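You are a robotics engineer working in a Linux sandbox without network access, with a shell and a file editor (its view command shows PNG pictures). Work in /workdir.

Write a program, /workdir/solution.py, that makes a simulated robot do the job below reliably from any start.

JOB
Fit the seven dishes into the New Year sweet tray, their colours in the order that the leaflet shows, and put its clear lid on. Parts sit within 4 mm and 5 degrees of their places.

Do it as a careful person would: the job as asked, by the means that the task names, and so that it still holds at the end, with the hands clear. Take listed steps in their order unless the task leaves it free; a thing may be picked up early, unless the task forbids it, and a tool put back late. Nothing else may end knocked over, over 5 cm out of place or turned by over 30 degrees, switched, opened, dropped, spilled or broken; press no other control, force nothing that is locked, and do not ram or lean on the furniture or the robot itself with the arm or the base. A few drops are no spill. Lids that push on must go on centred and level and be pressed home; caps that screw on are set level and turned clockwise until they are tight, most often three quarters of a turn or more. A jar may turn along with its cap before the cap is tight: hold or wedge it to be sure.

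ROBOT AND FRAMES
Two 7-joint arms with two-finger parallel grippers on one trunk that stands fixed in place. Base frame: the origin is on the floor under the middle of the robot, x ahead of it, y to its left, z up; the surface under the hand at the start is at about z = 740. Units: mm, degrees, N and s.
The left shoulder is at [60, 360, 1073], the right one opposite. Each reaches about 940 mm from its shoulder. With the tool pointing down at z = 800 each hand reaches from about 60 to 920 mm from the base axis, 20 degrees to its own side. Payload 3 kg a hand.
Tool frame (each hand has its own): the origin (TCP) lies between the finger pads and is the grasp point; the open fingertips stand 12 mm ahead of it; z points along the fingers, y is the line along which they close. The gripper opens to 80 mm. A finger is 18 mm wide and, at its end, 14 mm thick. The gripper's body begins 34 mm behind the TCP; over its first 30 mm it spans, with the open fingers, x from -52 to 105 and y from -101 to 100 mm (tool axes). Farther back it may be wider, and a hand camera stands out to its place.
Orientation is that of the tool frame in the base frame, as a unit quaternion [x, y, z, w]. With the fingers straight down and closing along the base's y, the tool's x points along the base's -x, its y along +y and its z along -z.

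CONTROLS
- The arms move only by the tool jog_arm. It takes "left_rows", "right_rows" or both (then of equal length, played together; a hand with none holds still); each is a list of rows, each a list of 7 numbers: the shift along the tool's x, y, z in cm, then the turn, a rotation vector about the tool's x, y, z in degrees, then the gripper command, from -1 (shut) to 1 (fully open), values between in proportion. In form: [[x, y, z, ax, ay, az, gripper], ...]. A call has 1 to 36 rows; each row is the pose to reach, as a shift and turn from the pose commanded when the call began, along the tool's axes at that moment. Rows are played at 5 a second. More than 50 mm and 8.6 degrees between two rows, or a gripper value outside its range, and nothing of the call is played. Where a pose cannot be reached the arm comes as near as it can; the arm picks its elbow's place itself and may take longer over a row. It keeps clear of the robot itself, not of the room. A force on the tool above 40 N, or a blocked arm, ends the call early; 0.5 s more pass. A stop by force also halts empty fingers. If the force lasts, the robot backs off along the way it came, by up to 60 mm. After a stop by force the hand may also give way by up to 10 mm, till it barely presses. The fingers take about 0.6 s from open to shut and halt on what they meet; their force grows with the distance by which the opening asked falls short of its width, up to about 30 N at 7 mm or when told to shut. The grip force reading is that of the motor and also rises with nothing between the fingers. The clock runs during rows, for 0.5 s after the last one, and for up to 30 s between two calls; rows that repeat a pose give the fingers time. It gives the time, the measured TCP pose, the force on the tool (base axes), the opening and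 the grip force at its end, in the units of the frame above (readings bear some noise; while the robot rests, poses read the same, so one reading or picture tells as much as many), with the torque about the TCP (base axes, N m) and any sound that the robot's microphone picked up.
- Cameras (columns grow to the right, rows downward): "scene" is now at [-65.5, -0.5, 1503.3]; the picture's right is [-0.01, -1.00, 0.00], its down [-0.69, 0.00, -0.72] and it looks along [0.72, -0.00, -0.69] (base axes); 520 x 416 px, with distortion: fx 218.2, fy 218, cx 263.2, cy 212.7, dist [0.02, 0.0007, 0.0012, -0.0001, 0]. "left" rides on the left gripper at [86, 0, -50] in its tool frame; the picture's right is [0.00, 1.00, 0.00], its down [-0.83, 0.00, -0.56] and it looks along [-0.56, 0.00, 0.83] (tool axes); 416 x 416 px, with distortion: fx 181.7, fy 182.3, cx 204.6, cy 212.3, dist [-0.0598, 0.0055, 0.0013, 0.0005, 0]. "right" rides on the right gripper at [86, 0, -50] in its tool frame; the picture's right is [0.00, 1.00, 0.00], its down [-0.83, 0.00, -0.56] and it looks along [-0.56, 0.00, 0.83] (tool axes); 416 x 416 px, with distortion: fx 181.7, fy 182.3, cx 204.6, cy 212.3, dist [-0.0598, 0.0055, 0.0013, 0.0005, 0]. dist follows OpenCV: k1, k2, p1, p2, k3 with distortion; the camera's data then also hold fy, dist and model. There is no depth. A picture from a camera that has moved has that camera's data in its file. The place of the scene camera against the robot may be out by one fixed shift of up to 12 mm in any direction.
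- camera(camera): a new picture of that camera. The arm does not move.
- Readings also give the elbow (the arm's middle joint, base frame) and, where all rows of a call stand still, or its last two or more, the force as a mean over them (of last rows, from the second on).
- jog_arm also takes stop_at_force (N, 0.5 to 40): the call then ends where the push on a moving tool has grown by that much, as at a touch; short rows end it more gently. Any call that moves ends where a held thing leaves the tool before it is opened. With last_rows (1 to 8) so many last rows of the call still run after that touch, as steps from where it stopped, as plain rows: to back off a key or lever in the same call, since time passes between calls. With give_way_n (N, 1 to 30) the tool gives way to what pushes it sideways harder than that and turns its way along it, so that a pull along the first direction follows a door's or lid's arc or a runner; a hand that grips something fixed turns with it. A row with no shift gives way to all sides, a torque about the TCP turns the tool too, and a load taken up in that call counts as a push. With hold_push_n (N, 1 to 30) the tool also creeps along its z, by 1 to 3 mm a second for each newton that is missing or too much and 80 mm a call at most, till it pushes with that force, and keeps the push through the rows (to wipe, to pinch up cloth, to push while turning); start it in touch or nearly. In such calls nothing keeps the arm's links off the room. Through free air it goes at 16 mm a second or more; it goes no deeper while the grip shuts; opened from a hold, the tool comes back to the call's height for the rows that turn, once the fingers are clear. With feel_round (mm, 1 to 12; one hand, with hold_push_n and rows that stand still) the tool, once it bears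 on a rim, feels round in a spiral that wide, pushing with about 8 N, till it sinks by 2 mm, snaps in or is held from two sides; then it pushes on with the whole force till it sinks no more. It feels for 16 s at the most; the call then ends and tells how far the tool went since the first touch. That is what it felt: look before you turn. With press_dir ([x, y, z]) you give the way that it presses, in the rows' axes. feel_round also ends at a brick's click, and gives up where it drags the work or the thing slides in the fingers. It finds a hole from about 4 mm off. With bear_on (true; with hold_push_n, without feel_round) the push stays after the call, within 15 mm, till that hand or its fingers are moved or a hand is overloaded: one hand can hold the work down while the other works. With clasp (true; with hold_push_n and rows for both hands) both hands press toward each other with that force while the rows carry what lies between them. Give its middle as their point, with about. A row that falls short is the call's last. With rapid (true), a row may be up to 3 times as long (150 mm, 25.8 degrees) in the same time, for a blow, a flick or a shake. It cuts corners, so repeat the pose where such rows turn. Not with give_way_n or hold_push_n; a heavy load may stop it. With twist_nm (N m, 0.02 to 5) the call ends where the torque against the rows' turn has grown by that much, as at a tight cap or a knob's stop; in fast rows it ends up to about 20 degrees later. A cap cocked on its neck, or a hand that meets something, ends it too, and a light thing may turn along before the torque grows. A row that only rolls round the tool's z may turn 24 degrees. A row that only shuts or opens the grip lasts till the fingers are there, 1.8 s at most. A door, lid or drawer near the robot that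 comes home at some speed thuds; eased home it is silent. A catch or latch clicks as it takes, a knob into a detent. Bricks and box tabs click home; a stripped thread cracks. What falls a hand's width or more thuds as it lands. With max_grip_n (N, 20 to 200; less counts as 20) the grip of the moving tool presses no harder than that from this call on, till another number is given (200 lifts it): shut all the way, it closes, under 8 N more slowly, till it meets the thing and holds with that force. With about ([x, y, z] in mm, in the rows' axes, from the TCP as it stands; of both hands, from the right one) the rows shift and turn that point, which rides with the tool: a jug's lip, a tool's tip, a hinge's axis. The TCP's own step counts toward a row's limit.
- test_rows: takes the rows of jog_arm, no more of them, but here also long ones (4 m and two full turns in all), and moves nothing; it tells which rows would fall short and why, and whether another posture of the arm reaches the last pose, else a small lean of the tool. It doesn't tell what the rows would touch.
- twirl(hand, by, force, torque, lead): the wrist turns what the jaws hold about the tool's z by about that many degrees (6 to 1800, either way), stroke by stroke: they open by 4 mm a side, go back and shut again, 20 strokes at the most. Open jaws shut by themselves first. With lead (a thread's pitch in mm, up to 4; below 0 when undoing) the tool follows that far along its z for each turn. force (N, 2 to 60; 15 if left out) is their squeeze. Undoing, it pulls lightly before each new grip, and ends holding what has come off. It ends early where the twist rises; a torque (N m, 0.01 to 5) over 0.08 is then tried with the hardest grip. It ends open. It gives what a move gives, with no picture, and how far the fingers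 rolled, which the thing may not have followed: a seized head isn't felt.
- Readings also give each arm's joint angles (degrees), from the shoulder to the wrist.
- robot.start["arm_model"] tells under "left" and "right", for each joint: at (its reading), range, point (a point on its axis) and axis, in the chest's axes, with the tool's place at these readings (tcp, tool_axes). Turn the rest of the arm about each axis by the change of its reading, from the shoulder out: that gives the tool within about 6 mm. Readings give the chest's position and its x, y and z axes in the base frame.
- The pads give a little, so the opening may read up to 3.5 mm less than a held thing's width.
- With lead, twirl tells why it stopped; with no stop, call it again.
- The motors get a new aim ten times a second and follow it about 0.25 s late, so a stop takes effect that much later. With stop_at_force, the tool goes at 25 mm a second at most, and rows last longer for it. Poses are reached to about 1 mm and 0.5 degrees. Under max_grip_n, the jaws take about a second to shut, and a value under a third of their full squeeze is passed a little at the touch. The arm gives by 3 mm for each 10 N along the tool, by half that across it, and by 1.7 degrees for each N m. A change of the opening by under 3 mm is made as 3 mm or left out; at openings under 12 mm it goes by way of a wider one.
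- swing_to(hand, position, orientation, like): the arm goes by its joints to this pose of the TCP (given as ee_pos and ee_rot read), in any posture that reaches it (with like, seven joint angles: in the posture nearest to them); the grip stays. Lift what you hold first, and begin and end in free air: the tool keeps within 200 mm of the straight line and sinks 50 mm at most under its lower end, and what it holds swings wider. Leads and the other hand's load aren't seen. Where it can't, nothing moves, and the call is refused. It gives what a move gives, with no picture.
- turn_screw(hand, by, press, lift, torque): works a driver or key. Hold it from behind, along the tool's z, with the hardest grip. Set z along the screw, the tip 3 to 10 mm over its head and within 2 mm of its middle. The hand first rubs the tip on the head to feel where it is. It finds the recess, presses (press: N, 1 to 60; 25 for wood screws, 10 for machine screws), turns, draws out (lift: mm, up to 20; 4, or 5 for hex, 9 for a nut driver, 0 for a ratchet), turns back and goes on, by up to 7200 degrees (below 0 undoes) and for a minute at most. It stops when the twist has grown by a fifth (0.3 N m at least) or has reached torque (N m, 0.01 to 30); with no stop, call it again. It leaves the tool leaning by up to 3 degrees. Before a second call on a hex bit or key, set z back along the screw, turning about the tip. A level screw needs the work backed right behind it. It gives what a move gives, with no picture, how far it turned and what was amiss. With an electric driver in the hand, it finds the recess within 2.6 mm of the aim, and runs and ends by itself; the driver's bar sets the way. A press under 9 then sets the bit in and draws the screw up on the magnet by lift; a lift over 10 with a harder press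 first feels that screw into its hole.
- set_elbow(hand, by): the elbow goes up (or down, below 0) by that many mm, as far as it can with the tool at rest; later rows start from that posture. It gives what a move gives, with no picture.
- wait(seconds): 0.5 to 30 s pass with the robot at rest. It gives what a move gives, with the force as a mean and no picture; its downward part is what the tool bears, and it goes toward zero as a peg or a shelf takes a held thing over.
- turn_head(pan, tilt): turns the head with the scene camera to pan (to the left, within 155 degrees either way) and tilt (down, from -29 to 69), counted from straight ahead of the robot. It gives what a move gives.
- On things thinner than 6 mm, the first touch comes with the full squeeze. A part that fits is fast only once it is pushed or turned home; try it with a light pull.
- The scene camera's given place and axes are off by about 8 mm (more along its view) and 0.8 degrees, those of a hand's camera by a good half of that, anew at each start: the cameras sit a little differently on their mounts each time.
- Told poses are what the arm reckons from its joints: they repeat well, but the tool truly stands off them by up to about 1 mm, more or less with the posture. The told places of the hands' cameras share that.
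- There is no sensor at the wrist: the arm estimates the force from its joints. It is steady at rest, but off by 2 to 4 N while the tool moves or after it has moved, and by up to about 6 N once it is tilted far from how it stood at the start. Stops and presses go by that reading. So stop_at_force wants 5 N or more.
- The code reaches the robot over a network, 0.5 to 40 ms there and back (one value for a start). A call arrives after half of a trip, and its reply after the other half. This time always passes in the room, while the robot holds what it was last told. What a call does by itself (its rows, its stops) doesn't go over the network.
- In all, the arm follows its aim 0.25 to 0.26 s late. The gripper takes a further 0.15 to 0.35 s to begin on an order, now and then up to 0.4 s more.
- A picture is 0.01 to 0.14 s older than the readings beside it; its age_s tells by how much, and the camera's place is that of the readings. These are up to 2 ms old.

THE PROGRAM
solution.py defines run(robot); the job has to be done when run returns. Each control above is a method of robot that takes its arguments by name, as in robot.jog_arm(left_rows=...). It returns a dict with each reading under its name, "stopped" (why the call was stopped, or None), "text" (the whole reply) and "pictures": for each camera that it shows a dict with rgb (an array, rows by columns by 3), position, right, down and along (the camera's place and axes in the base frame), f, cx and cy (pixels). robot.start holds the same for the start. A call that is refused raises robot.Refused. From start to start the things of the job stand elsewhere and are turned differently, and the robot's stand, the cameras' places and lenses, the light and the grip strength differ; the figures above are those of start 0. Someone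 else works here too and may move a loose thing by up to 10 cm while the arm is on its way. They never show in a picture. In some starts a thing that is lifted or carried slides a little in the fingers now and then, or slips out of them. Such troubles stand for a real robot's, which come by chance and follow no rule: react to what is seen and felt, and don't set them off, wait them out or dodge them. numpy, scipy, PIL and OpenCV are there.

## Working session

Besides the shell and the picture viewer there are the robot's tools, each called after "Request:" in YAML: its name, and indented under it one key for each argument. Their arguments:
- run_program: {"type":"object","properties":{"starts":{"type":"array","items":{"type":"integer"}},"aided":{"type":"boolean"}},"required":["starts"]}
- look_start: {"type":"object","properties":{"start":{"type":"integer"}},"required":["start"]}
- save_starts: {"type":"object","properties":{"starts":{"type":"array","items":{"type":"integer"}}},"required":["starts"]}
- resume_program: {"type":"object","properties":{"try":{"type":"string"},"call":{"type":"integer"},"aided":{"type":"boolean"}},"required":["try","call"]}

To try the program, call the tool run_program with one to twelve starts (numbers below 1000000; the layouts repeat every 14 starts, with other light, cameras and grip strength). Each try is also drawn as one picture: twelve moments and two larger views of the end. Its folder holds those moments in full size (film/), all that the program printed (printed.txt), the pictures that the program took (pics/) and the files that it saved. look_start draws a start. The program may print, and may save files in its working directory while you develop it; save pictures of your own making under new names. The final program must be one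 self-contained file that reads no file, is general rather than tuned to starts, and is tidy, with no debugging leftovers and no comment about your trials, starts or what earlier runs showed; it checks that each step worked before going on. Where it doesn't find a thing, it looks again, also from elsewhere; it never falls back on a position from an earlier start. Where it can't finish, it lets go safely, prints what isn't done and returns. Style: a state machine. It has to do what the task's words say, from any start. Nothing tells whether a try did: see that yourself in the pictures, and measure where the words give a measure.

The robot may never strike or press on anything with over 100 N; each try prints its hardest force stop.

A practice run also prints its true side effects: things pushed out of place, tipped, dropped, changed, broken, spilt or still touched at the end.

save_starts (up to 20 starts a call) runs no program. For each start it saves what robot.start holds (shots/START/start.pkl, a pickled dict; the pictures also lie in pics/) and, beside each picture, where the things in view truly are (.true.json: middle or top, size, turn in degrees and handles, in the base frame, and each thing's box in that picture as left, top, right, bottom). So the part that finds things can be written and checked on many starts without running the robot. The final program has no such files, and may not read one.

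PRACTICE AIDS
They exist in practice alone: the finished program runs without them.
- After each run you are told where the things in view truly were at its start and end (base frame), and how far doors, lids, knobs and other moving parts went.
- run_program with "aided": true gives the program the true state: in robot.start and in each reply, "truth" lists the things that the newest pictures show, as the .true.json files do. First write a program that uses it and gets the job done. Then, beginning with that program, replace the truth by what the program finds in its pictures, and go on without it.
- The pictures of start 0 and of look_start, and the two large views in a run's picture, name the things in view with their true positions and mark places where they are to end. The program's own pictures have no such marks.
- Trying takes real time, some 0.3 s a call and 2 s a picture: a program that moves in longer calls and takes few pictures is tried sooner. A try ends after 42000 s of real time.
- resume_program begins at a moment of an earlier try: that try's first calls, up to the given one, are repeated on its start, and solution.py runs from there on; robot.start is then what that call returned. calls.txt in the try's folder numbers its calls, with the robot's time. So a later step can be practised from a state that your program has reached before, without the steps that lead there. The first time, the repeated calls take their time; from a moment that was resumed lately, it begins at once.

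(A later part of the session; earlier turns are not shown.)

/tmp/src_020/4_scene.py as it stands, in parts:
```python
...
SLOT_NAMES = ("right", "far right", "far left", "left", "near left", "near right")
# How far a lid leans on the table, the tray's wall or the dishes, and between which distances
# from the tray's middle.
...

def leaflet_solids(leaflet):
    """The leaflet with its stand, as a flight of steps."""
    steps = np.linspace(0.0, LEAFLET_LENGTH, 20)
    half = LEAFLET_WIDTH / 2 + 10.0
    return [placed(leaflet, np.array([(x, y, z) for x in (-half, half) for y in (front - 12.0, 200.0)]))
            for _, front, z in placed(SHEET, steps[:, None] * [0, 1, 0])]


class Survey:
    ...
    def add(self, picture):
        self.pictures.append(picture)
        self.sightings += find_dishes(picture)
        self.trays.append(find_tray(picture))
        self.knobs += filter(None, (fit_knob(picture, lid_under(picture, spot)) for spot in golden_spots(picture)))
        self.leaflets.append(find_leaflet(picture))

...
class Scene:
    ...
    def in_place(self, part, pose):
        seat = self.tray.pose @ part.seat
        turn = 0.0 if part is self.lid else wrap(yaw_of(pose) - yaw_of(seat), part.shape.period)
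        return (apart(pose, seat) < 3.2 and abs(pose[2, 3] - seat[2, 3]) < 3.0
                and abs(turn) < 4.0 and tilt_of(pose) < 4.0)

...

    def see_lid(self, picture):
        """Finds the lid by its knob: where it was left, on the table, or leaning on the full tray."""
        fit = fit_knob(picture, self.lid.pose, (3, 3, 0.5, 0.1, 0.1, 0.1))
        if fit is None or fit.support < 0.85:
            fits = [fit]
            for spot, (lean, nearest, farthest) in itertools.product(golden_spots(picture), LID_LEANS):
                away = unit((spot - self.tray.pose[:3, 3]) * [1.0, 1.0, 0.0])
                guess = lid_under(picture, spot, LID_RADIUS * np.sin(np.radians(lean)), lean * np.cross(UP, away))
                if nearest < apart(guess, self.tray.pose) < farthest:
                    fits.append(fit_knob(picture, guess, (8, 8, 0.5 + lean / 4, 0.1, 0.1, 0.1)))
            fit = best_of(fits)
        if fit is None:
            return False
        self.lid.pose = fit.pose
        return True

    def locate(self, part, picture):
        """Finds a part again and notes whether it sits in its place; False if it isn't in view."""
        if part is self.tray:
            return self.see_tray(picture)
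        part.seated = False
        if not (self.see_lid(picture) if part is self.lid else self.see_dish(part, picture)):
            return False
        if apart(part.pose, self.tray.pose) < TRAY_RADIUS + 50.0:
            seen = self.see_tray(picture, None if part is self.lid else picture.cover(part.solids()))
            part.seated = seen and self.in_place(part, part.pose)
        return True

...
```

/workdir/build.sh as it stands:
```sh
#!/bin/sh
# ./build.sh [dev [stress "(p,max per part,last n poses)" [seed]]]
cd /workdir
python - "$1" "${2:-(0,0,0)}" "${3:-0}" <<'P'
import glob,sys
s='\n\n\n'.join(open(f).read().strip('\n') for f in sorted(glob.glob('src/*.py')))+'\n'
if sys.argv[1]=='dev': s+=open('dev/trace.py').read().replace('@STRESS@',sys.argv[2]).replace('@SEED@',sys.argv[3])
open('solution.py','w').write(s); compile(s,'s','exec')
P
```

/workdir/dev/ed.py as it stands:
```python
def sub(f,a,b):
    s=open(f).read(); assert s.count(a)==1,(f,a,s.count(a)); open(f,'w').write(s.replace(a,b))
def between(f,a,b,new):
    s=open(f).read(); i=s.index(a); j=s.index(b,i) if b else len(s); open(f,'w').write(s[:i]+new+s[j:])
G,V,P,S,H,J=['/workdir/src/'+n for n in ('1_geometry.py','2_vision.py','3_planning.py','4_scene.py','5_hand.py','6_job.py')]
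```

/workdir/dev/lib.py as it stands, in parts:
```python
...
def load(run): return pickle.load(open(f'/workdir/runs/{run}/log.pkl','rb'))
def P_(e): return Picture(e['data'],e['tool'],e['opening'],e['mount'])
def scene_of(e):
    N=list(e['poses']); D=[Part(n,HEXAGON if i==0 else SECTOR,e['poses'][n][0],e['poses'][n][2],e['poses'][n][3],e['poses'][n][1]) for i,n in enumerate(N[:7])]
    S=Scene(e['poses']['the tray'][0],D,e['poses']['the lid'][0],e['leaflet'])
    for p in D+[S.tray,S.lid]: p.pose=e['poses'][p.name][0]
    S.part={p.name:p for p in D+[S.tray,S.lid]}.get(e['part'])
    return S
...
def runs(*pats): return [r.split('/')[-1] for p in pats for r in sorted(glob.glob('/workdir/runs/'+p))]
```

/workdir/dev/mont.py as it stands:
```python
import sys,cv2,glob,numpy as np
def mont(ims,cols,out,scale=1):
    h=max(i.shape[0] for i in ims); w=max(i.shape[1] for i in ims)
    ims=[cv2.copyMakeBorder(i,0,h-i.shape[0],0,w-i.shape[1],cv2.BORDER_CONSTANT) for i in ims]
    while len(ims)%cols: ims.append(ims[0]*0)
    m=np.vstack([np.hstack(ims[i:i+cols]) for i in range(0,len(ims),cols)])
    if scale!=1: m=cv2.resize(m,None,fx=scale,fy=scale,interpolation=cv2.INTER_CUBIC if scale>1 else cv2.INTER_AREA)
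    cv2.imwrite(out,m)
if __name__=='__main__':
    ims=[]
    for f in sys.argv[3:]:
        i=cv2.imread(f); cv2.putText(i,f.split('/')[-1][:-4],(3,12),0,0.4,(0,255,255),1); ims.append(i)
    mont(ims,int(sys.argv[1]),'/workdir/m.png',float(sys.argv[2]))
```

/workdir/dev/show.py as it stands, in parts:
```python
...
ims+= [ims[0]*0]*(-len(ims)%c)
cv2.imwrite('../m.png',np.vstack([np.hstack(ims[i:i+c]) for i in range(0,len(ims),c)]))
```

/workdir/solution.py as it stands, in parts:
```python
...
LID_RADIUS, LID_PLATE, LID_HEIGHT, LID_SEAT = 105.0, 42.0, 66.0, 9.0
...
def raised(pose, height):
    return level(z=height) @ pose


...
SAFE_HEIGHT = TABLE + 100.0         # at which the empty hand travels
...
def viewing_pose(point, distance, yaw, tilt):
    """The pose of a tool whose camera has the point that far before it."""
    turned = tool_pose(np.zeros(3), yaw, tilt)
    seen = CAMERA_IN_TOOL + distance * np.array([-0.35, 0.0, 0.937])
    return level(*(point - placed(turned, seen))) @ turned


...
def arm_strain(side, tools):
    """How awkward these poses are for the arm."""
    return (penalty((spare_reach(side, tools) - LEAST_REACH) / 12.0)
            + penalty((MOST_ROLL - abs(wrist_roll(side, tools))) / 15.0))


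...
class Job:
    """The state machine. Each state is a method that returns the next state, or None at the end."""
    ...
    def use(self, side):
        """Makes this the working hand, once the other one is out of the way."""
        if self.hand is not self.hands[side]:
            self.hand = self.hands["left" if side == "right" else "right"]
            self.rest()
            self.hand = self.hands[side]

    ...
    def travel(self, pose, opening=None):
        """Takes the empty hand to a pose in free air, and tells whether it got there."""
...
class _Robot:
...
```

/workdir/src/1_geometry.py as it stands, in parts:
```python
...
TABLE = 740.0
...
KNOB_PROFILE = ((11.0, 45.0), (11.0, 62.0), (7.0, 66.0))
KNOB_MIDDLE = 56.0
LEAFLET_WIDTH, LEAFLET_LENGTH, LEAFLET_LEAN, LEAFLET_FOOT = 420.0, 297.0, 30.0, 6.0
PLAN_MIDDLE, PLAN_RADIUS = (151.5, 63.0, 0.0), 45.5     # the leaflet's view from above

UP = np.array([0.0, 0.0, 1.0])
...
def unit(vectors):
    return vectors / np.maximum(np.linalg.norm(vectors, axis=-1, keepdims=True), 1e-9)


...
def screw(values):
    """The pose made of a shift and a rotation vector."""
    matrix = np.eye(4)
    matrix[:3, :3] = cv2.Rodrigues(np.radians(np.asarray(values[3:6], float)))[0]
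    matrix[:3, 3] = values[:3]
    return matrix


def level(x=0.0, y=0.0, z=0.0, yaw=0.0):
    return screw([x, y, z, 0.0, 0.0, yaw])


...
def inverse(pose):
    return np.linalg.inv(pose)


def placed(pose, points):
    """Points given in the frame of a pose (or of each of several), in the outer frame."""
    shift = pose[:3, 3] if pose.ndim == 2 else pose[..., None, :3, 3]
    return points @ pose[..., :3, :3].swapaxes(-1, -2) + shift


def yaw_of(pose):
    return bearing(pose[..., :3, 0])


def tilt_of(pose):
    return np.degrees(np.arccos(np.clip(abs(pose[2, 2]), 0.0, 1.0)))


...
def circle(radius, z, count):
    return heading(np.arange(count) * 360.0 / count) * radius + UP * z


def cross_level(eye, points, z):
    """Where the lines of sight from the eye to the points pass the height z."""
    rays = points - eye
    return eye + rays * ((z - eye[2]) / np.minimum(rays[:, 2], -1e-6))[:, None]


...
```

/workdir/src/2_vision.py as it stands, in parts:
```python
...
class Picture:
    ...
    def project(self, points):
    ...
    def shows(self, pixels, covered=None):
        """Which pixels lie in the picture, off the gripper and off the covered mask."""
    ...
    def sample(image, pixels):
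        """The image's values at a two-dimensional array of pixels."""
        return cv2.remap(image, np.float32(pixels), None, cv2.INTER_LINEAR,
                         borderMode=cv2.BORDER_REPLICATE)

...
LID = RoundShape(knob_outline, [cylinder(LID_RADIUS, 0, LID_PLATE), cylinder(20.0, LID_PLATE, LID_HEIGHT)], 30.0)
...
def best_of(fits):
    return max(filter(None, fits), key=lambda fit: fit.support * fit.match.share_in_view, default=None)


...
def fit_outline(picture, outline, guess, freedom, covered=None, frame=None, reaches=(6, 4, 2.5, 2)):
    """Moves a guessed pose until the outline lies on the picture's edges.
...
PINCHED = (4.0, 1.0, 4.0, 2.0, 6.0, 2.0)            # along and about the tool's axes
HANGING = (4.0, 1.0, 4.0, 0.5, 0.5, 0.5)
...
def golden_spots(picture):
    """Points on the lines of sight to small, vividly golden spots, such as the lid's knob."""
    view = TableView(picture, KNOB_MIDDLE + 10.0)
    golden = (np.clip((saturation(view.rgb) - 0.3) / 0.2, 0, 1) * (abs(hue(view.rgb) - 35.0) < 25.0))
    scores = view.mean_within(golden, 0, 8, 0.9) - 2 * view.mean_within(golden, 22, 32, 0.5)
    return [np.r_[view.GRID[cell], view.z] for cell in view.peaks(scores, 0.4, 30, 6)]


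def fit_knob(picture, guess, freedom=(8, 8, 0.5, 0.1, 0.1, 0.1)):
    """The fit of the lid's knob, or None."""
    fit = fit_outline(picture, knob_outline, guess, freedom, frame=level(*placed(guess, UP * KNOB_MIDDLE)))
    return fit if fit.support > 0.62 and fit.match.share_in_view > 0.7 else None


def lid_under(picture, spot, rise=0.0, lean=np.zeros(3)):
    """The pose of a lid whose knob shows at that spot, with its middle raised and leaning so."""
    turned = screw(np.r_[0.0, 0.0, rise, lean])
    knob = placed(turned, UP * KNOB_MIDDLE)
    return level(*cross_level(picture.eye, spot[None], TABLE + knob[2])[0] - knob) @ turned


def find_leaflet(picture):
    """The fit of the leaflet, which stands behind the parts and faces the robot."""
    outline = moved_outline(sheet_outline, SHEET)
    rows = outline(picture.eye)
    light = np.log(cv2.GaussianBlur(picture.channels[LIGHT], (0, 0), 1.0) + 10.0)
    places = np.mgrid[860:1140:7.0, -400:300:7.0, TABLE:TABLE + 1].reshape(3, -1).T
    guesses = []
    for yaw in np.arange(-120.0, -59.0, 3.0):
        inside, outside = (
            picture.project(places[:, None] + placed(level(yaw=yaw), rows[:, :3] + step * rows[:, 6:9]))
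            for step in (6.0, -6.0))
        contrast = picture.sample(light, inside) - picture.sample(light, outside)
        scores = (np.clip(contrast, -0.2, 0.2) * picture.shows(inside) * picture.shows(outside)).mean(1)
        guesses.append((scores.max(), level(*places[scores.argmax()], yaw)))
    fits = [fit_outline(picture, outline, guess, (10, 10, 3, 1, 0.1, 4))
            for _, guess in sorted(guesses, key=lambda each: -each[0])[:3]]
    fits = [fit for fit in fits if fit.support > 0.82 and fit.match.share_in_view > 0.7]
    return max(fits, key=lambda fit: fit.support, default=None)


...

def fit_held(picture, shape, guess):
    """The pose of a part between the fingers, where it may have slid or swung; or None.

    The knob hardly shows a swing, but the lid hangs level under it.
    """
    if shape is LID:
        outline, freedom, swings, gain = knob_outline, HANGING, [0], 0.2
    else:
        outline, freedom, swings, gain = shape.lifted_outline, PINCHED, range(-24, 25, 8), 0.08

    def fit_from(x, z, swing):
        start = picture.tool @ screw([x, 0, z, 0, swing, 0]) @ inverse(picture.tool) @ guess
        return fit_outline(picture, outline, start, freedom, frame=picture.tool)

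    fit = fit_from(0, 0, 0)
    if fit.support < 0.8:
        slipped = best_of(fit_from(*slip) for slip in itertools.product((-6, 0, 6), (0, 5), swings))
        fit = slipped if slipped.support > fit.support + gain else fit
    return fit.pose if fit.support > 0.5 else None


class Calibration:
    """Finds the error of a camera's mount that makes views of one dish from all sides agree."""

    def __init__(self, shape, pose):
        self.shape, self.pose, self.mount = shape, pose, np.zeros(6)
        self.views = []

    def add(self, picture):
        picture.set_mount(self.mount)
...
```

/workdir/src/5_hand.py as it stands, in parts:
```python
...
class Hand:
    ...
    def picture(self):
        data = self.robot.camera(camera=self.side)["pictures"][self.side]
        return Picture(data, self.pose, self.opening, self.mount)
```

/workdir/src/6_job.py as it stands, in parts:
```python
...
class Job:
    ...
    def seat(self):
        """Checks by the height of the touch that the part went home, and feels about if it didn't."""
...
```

```bash
cd /workdir/dev; python - <<'P'
from ed import *
sub(G,'KNOB_MIDDLE = 56.0\n','KNOB_MIDDLE = 56.0\nLID_BAND, LID_SHOULDER = (105.7, 2.2), (104.7, 37.7)        # radius, height\n')
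between(V,'def fit_knob(','def find_leaflet','''def fit_knob(picture, spot, rise=0.0):
    """The fit of a knob that shows at that spot, for a level lid that far over the table; or None."""
    knob = cross_level(picture.eye, spot[None], TABLE + rise + KNOB_MIDDLE)[0]
    fit = fit_outline(picture, knob_outline, level(*(knob - UP * KNOB_MIDDLE)), (8, 8, 0.5, 0.1, 0.1, 0.1))
    return fit if fit.support > 0.62 and fit.match.share_in_view > 0.7 else None


def lid_scores(picture, poses):
    """How well the picture shows the lid's golden band and its faint shoulder at these poses."""
    def across(image, radius, z, steps):
        pixels = picture.project(placed(poses, circle(radius, z, 72)))
        outward = unit(pixels - pixels.mean(1, keepdims=True))
        return picture.shows(pixels), *(picture.sample(image, pixels + step * outward) for step in steps)

    def mean(values, seen):
        return (values * seen).sum(1) / np.maximum(seen.sum(1), seen.shape[1] / 2)

    red, _, blue = cv2.GaussianBlur(picture.balanced + 10.0, (0, 0), 0.8).transpose(2, 0, 1)
    seen, inner, middle, outer = across(np.log(red / blue), *LID_BAND, (-2.5, 0.0, 2.5))
    band = mean(np.clip(middle - np.maximum(inner, outer), -0.02, 0.06) + 0.006, seen)
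    seen, inner, outer = across(np.log(picture.channels[LIGHT] + 10.0), *LID_SHOULDER, (-1.0, 1.0))
    return band + mean(np.clip(outer - inner, 0.0, 0.06) - 0.01, seen)


def lid_about(picture, knobs, yaw):
    """The pose of a lid that hangs, leans or stands with its knob at one of these points; or None."""
    tilts = np.mgrid[-17:18, -17:18].reshape(2, -1).T
    tilts = tilts[np.linalg.norm(tilts, axis=1) < 17.5]
    leans = np.array([screw([0, 0, 0, x, y, 0]) for x, y in tilts]) @ level(z=-KNOB_MIDDLE, yaw=yaw)
    scores = np.array([lid_scores(picture, level(*knob) @ leans) for knob in knobs])
    knob, lean = np.unravel_index(scores.argmax(), scores.shape)
    if scores.max() < 0.012:
        return None
    return level(*knobs[knob]) @ (leans[lean] if tilt_of(leans[lean]) > 2.5 else level(z=-KNOB_MIDDLE, yaw=yaw))


def find_lid(picture, guess):
    """The pose of the lid, at whatever height and lean; or None."""
    spots = [placed(guess, UP * KNOB_MIDDLE)] + golden_spots(picture)
    fit = best_of(fit_knob(picture, spot, rise) for spot in spots for rise in (0.0, 12.0, 24.0))
    if fit is None:
        return None
    sight = placed(fit.pose, UP[None] * KNOB_MIDDLE)
    knobs = [cross_level(picture.eye, sight, TABLE + KNOB_MIDDLE + rise)[0] for rise in np.arange(0.0, 33.0, 1.5)]
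    pose = lid_about(picture, knobs, yaw_of(guess))
    if pose is not None and tilt_of(pose) < 1.0 and pose[2, 3] < TABLE + 4.0:
        return level(*(knobs[0] - UP * KNOB_MIDDLE), yaw_of(guess))
    return pose


''')
between(V,'def fit_held(','class Calibration','''def fit_slipped(picture, outline, guess, freedom, swings, gain):
    """The fit of a part between the fingers, where it may have slid or swung."""
    def fit_from(x, z, swing):
        start = picture.tool @ screw([x, 0, z, 0, swing, 0]) @ inverse(picture.tool) @ guess
        return fit_outline(picture, outline, start, freedom, frame=picture.tool)

    fit = fit_from(0, 0, 0)
    if fit.support > 0.8:
        return fit
    slipped = best_of(fit_from(*slip) for slip in itertools.product((-6, 0, 6), (0, 5), swings))
    return slipped if slipped.support > fit.support + gain else fit


def fit_held(picture, shape, guess):
    """The pose of the dish or the lid in the hand, or None."""
    if shape is not LID:
        fit = fit_slipped(picture, shape.lifted_outline, guess, PINCHED, range(-24, 25, 8), 0.08)
        return fit.pose if fit.support > 0.5 else None
    fit = fit_slipped(picture, knob_outline, guess, HANGING, [0], 0.2)
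    knob = placed(fit.pose if fit.support > 0.5 else guess, UP * KNOB_MIDDLE)
    return lid_about(picture, [knob], yaw_of(guess))


''')
between(S,'# How far a lid leans','\n\ndef leaflet_solids','')
sub(S,"(fit_knob(picture, lid_under(picture, spot)) for spot","(fit_knob(picture, spot) for spot")
between(S,'    def see_lid(','    def locate','''    def see_lid(self, picture):
        pose = find_lid(picture, self.lid.pose)
        if pose is not None:
            self.lid.pose = pose
        return pose is not None

''')
sub(S,'''abs(pose[2, 3] - seat[2, 3]) < 3.0
                and abs(turn) < 4.0 and tilt_of(pose) < 4.0)''','''abs(pose[2, 3] - seat[2, 3]) < 3.5
                and abs(turn) < 4.0 and tilt_of(pose) < 3.5)''')
P
sed -n 20,30p ../src/4_scene.py
cat > t19.py <<'P'
from lib import *
R={}
for run in runs(*sys.argv[1:]):
  k=0
  for e in load(run):
    if e['part']=='the lid' and e['state'] in('align','approach','check','search'):
        t=e['truth']['clear tray lid']; k+=1
        if run=='019_start17' and k>3: break
        p=P_(e); prior=scene_of(e).lid.pose; t0=time.time()
        P=fit_held(p,LID,prior) if e['state']=='align' else find_lid(p,prior)
        if P is None: print(run,e['n'],e['state'],None); continue
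        err=placed(P,UP*33)-t['centre']; R.setdefault(e['state'],[]).append([*err,tilt_of(P)-t['tilt'],lid_scores(p,P[None])[0],time.time()-t0])
        if abs(tilt_of(P)-t['tilt'])>1.6 or abs(err).max()>2.2: print(run,e['n'],e['state'],t['tilt'],np.array(R[e['state']][-1]))
for k,v in R.items(): print(k,len(v),np.mean(v,0),np.std(v,0),'%.3f'%np.min(v,0)[4])
P
python t19.py '017*' '019*' '020*' '021*'
```

```text
SLOT_NAMES = ("right", "far right", "far left", "left", "near left", "near right")


def leaflet_solids(leaflet):
    """The leaflet with its stand, as a flight of steps."""
    steps = np.linspace(0.0, LEAFLET_LENGTH, 20)
    half = LEAFLET_WIDTH / 2 + 10.0
    return [placed(leaflet, np.array([(x, y, z) for x in (-half, half) for y in (front - 12.0, 200.0)]))
            for _, front, z in placed(SHEET, steps[:, None] * [0, 1, 0])]
017_start5 221 approach 0 [ 9.06 -4.07 16.06 17.46  0.06  0.63]
019_start20 232 align 8 [ 2.31 -1.47 -0.64 -0.38  0.03  0.07]
019_start20 245 check 0 [ 2.46 -0.47  0.    0.    0.03  0.57]
020_start16 272 align 0 [-2.34  0.69 -2.44  0.    0.01  0.04]
020_start17 222 align 0 [-0.66  0.42 -2.41  0.   -0.    0.04]
020_start56 203 approach None
020_start56 223 check 0 [-0.56  1.23 -3.    0.    0.    0.62]
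021_start28 205 align 8 [-2.24  0.04 -3.26 -1.68  0.03  0.04]
021_start37 244 align 3 [-0.26  0.37 -2.57 -3.    0.02  0.07]
021_start8 300 align 7 [-2.38 -0.33 -2.19 -0.29  0.02  0.04]
021_start8 302 align 7 [-1.72  0.56 -3.03 -2.53  0.02  0.07]
approach 31 [ 0.44 -0.35  0.48  0.55  0.05  0.59] [1.7  0.88 2.86 3.09 0.01 0.03] 0.013
align 28 [-0.28 -0.07 -1.07 -0.49  0.02  0.06] [1.22 0.72 1.17 0.8  0.01 0.01] -0.002
check 26 [ 0.13 -0.27 -0.11  0.03  0.03  0.58] [0.69 0.64 0.81 0.14 0.01 0.03] 0.000
search 3 [ 0.83 -0.84  0.    0.    0.04  0.57] [0.29 0.65 0.   0.   0.01 0.01] 0.027
```

```bash
cd /workdir/dev; python - <<'P'
from ed import *
between(V,'def lid_about(','def find_lid','''def lid_about(picture, knobs, yaw):
    """The pose of a lid that hangs, leans or stands with its knob at one of these points; or None."""
    upright = level(z=-KNOB_MIDDLE, yaw=yaw)
    leans = np.array([screw([0, 0, 0, x, y, 0]) for x, y in itertools.product(range(-17, 18), repeat=2)
                      if np.hypot(x, y) < 17.5]) @ upright
    poses = np.vstack([level(*knob) @ leans for knob in knobs])
    poses = poses[placed(poses, circle(LID_RADIUS, 0.0, 24))[..., 2].min(1) > TABLE - 4.0]
    scores = lid_scores(picture, poses)
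    if scores.max() < 0.012:
        return None
    pose = poses[scores.argmax()]
    return pose if tilt_of(pose) > 2.5 else level(*placed(pose, UP * KNOB_MIDDLE)) @ upright


''')
P
python t19.py '017*' '019*' '020*' '021*'
cat > e9.py <<'P'
# experiment: side views of a tipped dish
class _J2(Job):
    pass
def run(robot):
    import pickle
    R=_Robot(robot); j=Job(R); j.now='exp'; j.use('left'); L=[]
    for h in j.hands.values(): h.mount=np.array(MOUNTS[h.side])
    point=np.array(POINT)
    for side in ('left','right'):
        j.use(side)
        for yaw in range(0,360,45):
            for dist,tilt in ((170,-15),):
                pose=viewing_pose(point,dist,yaw,tilt); pose=raised(pose,max(0,SAFE_HEIGHT-pose[2,3]))
                if np.isfinite(arm_strain(side,pose)) and j.travel(pose,80): j.hand.picture()
    pickle.dump(_LOG,open('log.pkl','wb')); print(len(_LOG))
P
python - <<'P'
from lib import *
L=load('021_start5'); M={e['side']:e['mount'].round(3).tolist() for e in L}; print(M)
import os; os.system('cd ..; ./build.sh dev')
open('../solution.py','a').write('MOUNTS=%r\nPOINT=[720,10,770]\n'%M+open('e9.py').read())
P
```

```text
019_start20 232 align 8 [ 2.31 -1.47 -0.64 -0.38  0.03  0.07]
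019_start20 245 check 0 [ 2.46 -0.47  0.    0.    0.03  0.39]
020_start16 272 align 0 [-2.34  0.69 -2.44  0.    0.01  0.04]
020_start17 222 align 0 [-0.66  0.42 -2.41  0.   -0.    0.04]
020_start56 203 approach None
020_start56 223 check 0 [-0.56  1.23 -3.    0.    0.    0.36]
021_start28 205 align 8 [-2.24  0.04 -3.26 -1.68  0.03  0.03]
021_start37 244 align 3 [-0.26  0.37 -2.57 -3.    0.02  0.07]
021_start8 300 align 7 [-2.38 -0.33 -2.19 -0.29  0.02  0.04]
021_start8 302 align 7 [-1.72  0.56 -3.03 -2.53  0.02  0.07]
approach 31 [ 0.16 -0.25 -0.04 -0.01  0.05  0.4 ] [0.65 0.57 0.27 0.04 0.01 0.04] 0.013
align 28 [-0.28 -0.07 -1.07 -0.49  0.02  0.06] [1.22 0.72 1.17 0.8  0.01 0.02] -0.002
check 26 [ 0.13 -0.27 -0.11  0.03  0.03  0.38] [0.69 0.64 0.81 0.14 0.01 0.03] 0.000
search 3 [ 0.83 -0.84  0.    0.    0.04  0.37] [0.29 0.65 0.   0.   0.01 0.02] 0.027
{'right': [1.241, 3.223, -0.209, -0.155, -0.016, 0.002], 'left': [-0.024, 6.254, 10.518, -0.194, 0.094, 0.046]}
```

Request:
resume_program:
  try: "runs/021_start5"
  call: 158
  aided: true

```text
start 5: the program ran to its end; ended at 367 s after 23 calls; force stops 0; side effects: none; picture: runs/022_start5/film.png
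truly, at the start (base frame, mm): lacquer sweet tray middle [809.0, -89.0, 751.0], turned -96.0 degrees; melon seed dish middle [722.0, 136.0, 756.0], turned -72.0 degrees; candied ginger dish middle [842.0, 262.0, 756.0], turned 82.0 degrees; sweet potato dish middle [614.0, -210.0, 756.0], turned -167.0 degrees; candied kumquat dish middle [908.0, 121.0, 756.0], turned -80.0 degrees; winter melon dish middle [688.0, 281.0, 756.0], turned 76.0 degrees; candied coconut dish middle [631.0, -40.0, 756.0], turned -12.0 degrees; tamarind dish middle [599.0, -349.0, 756.0], turned -95.0 degrees; clear tray lid middle [821.0, -348.0, 773.0], turned -83.0 degrees
truly, at the end (base frame, mm): lacquer sweet tray middle [768.0, -97.0, 751.0], turned -114.0 degrees; melon seed dish middle [743.0, -157.0, 765.0], turned -113.0 degrees; candied ginger dish middle [807.0, -148.0, 765.0], turned -53.0 degrees; sweet potato dish middle [832.0, -91.0, 765.0], turned 6.0 degrees; candied kumquat dish middle [795.0, -39.0, 765.0], turned 67.0 degrees; winter melon dish middle [697.0, 37.0, 770.0], turned -151.0 degrees; candied coconut dish middle [631.0, -40.0, 756.0], turned -12.0 degrees; tamarind dish middle [768.0, -98.0, 765.0], turned -112.0 degrees; clear tray lid middle [821.0, -348.0, 773.0], turned -83.0 degrees; leaflet middle [1090.0, 6.0, 873.0], turned -91.0 degrees
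10
```

```bash
cd /workdir/dev; cat > t20.py <<'P'
from lib import *
ims=[]
for e in load('022_start5'):
    p=P_(e); u=p.project(np.array([697,37,770.])); k=3; x,y=np.clip(np.int32(u)-60,0,416-120)
    im=cv2.resize(np.uint8(p.rgb[y:y+120,x:x+120,::-1]),None,fx=k,fy=k,interpolation=cv2.INTER_CUBIC); cv2.putText(im,'%d %s %.0f'%(e['n'],e['side'],yaw_of(e['tool'])),(5,20),0,.6,(255,255,0),2); ims.append(im)
cv2.imwrite('../m.png',np.vstack([np.hstack(ims[:5]),np.hstack(ims[5:10])]))
P
python t20.py
```

```text
(no output)
```

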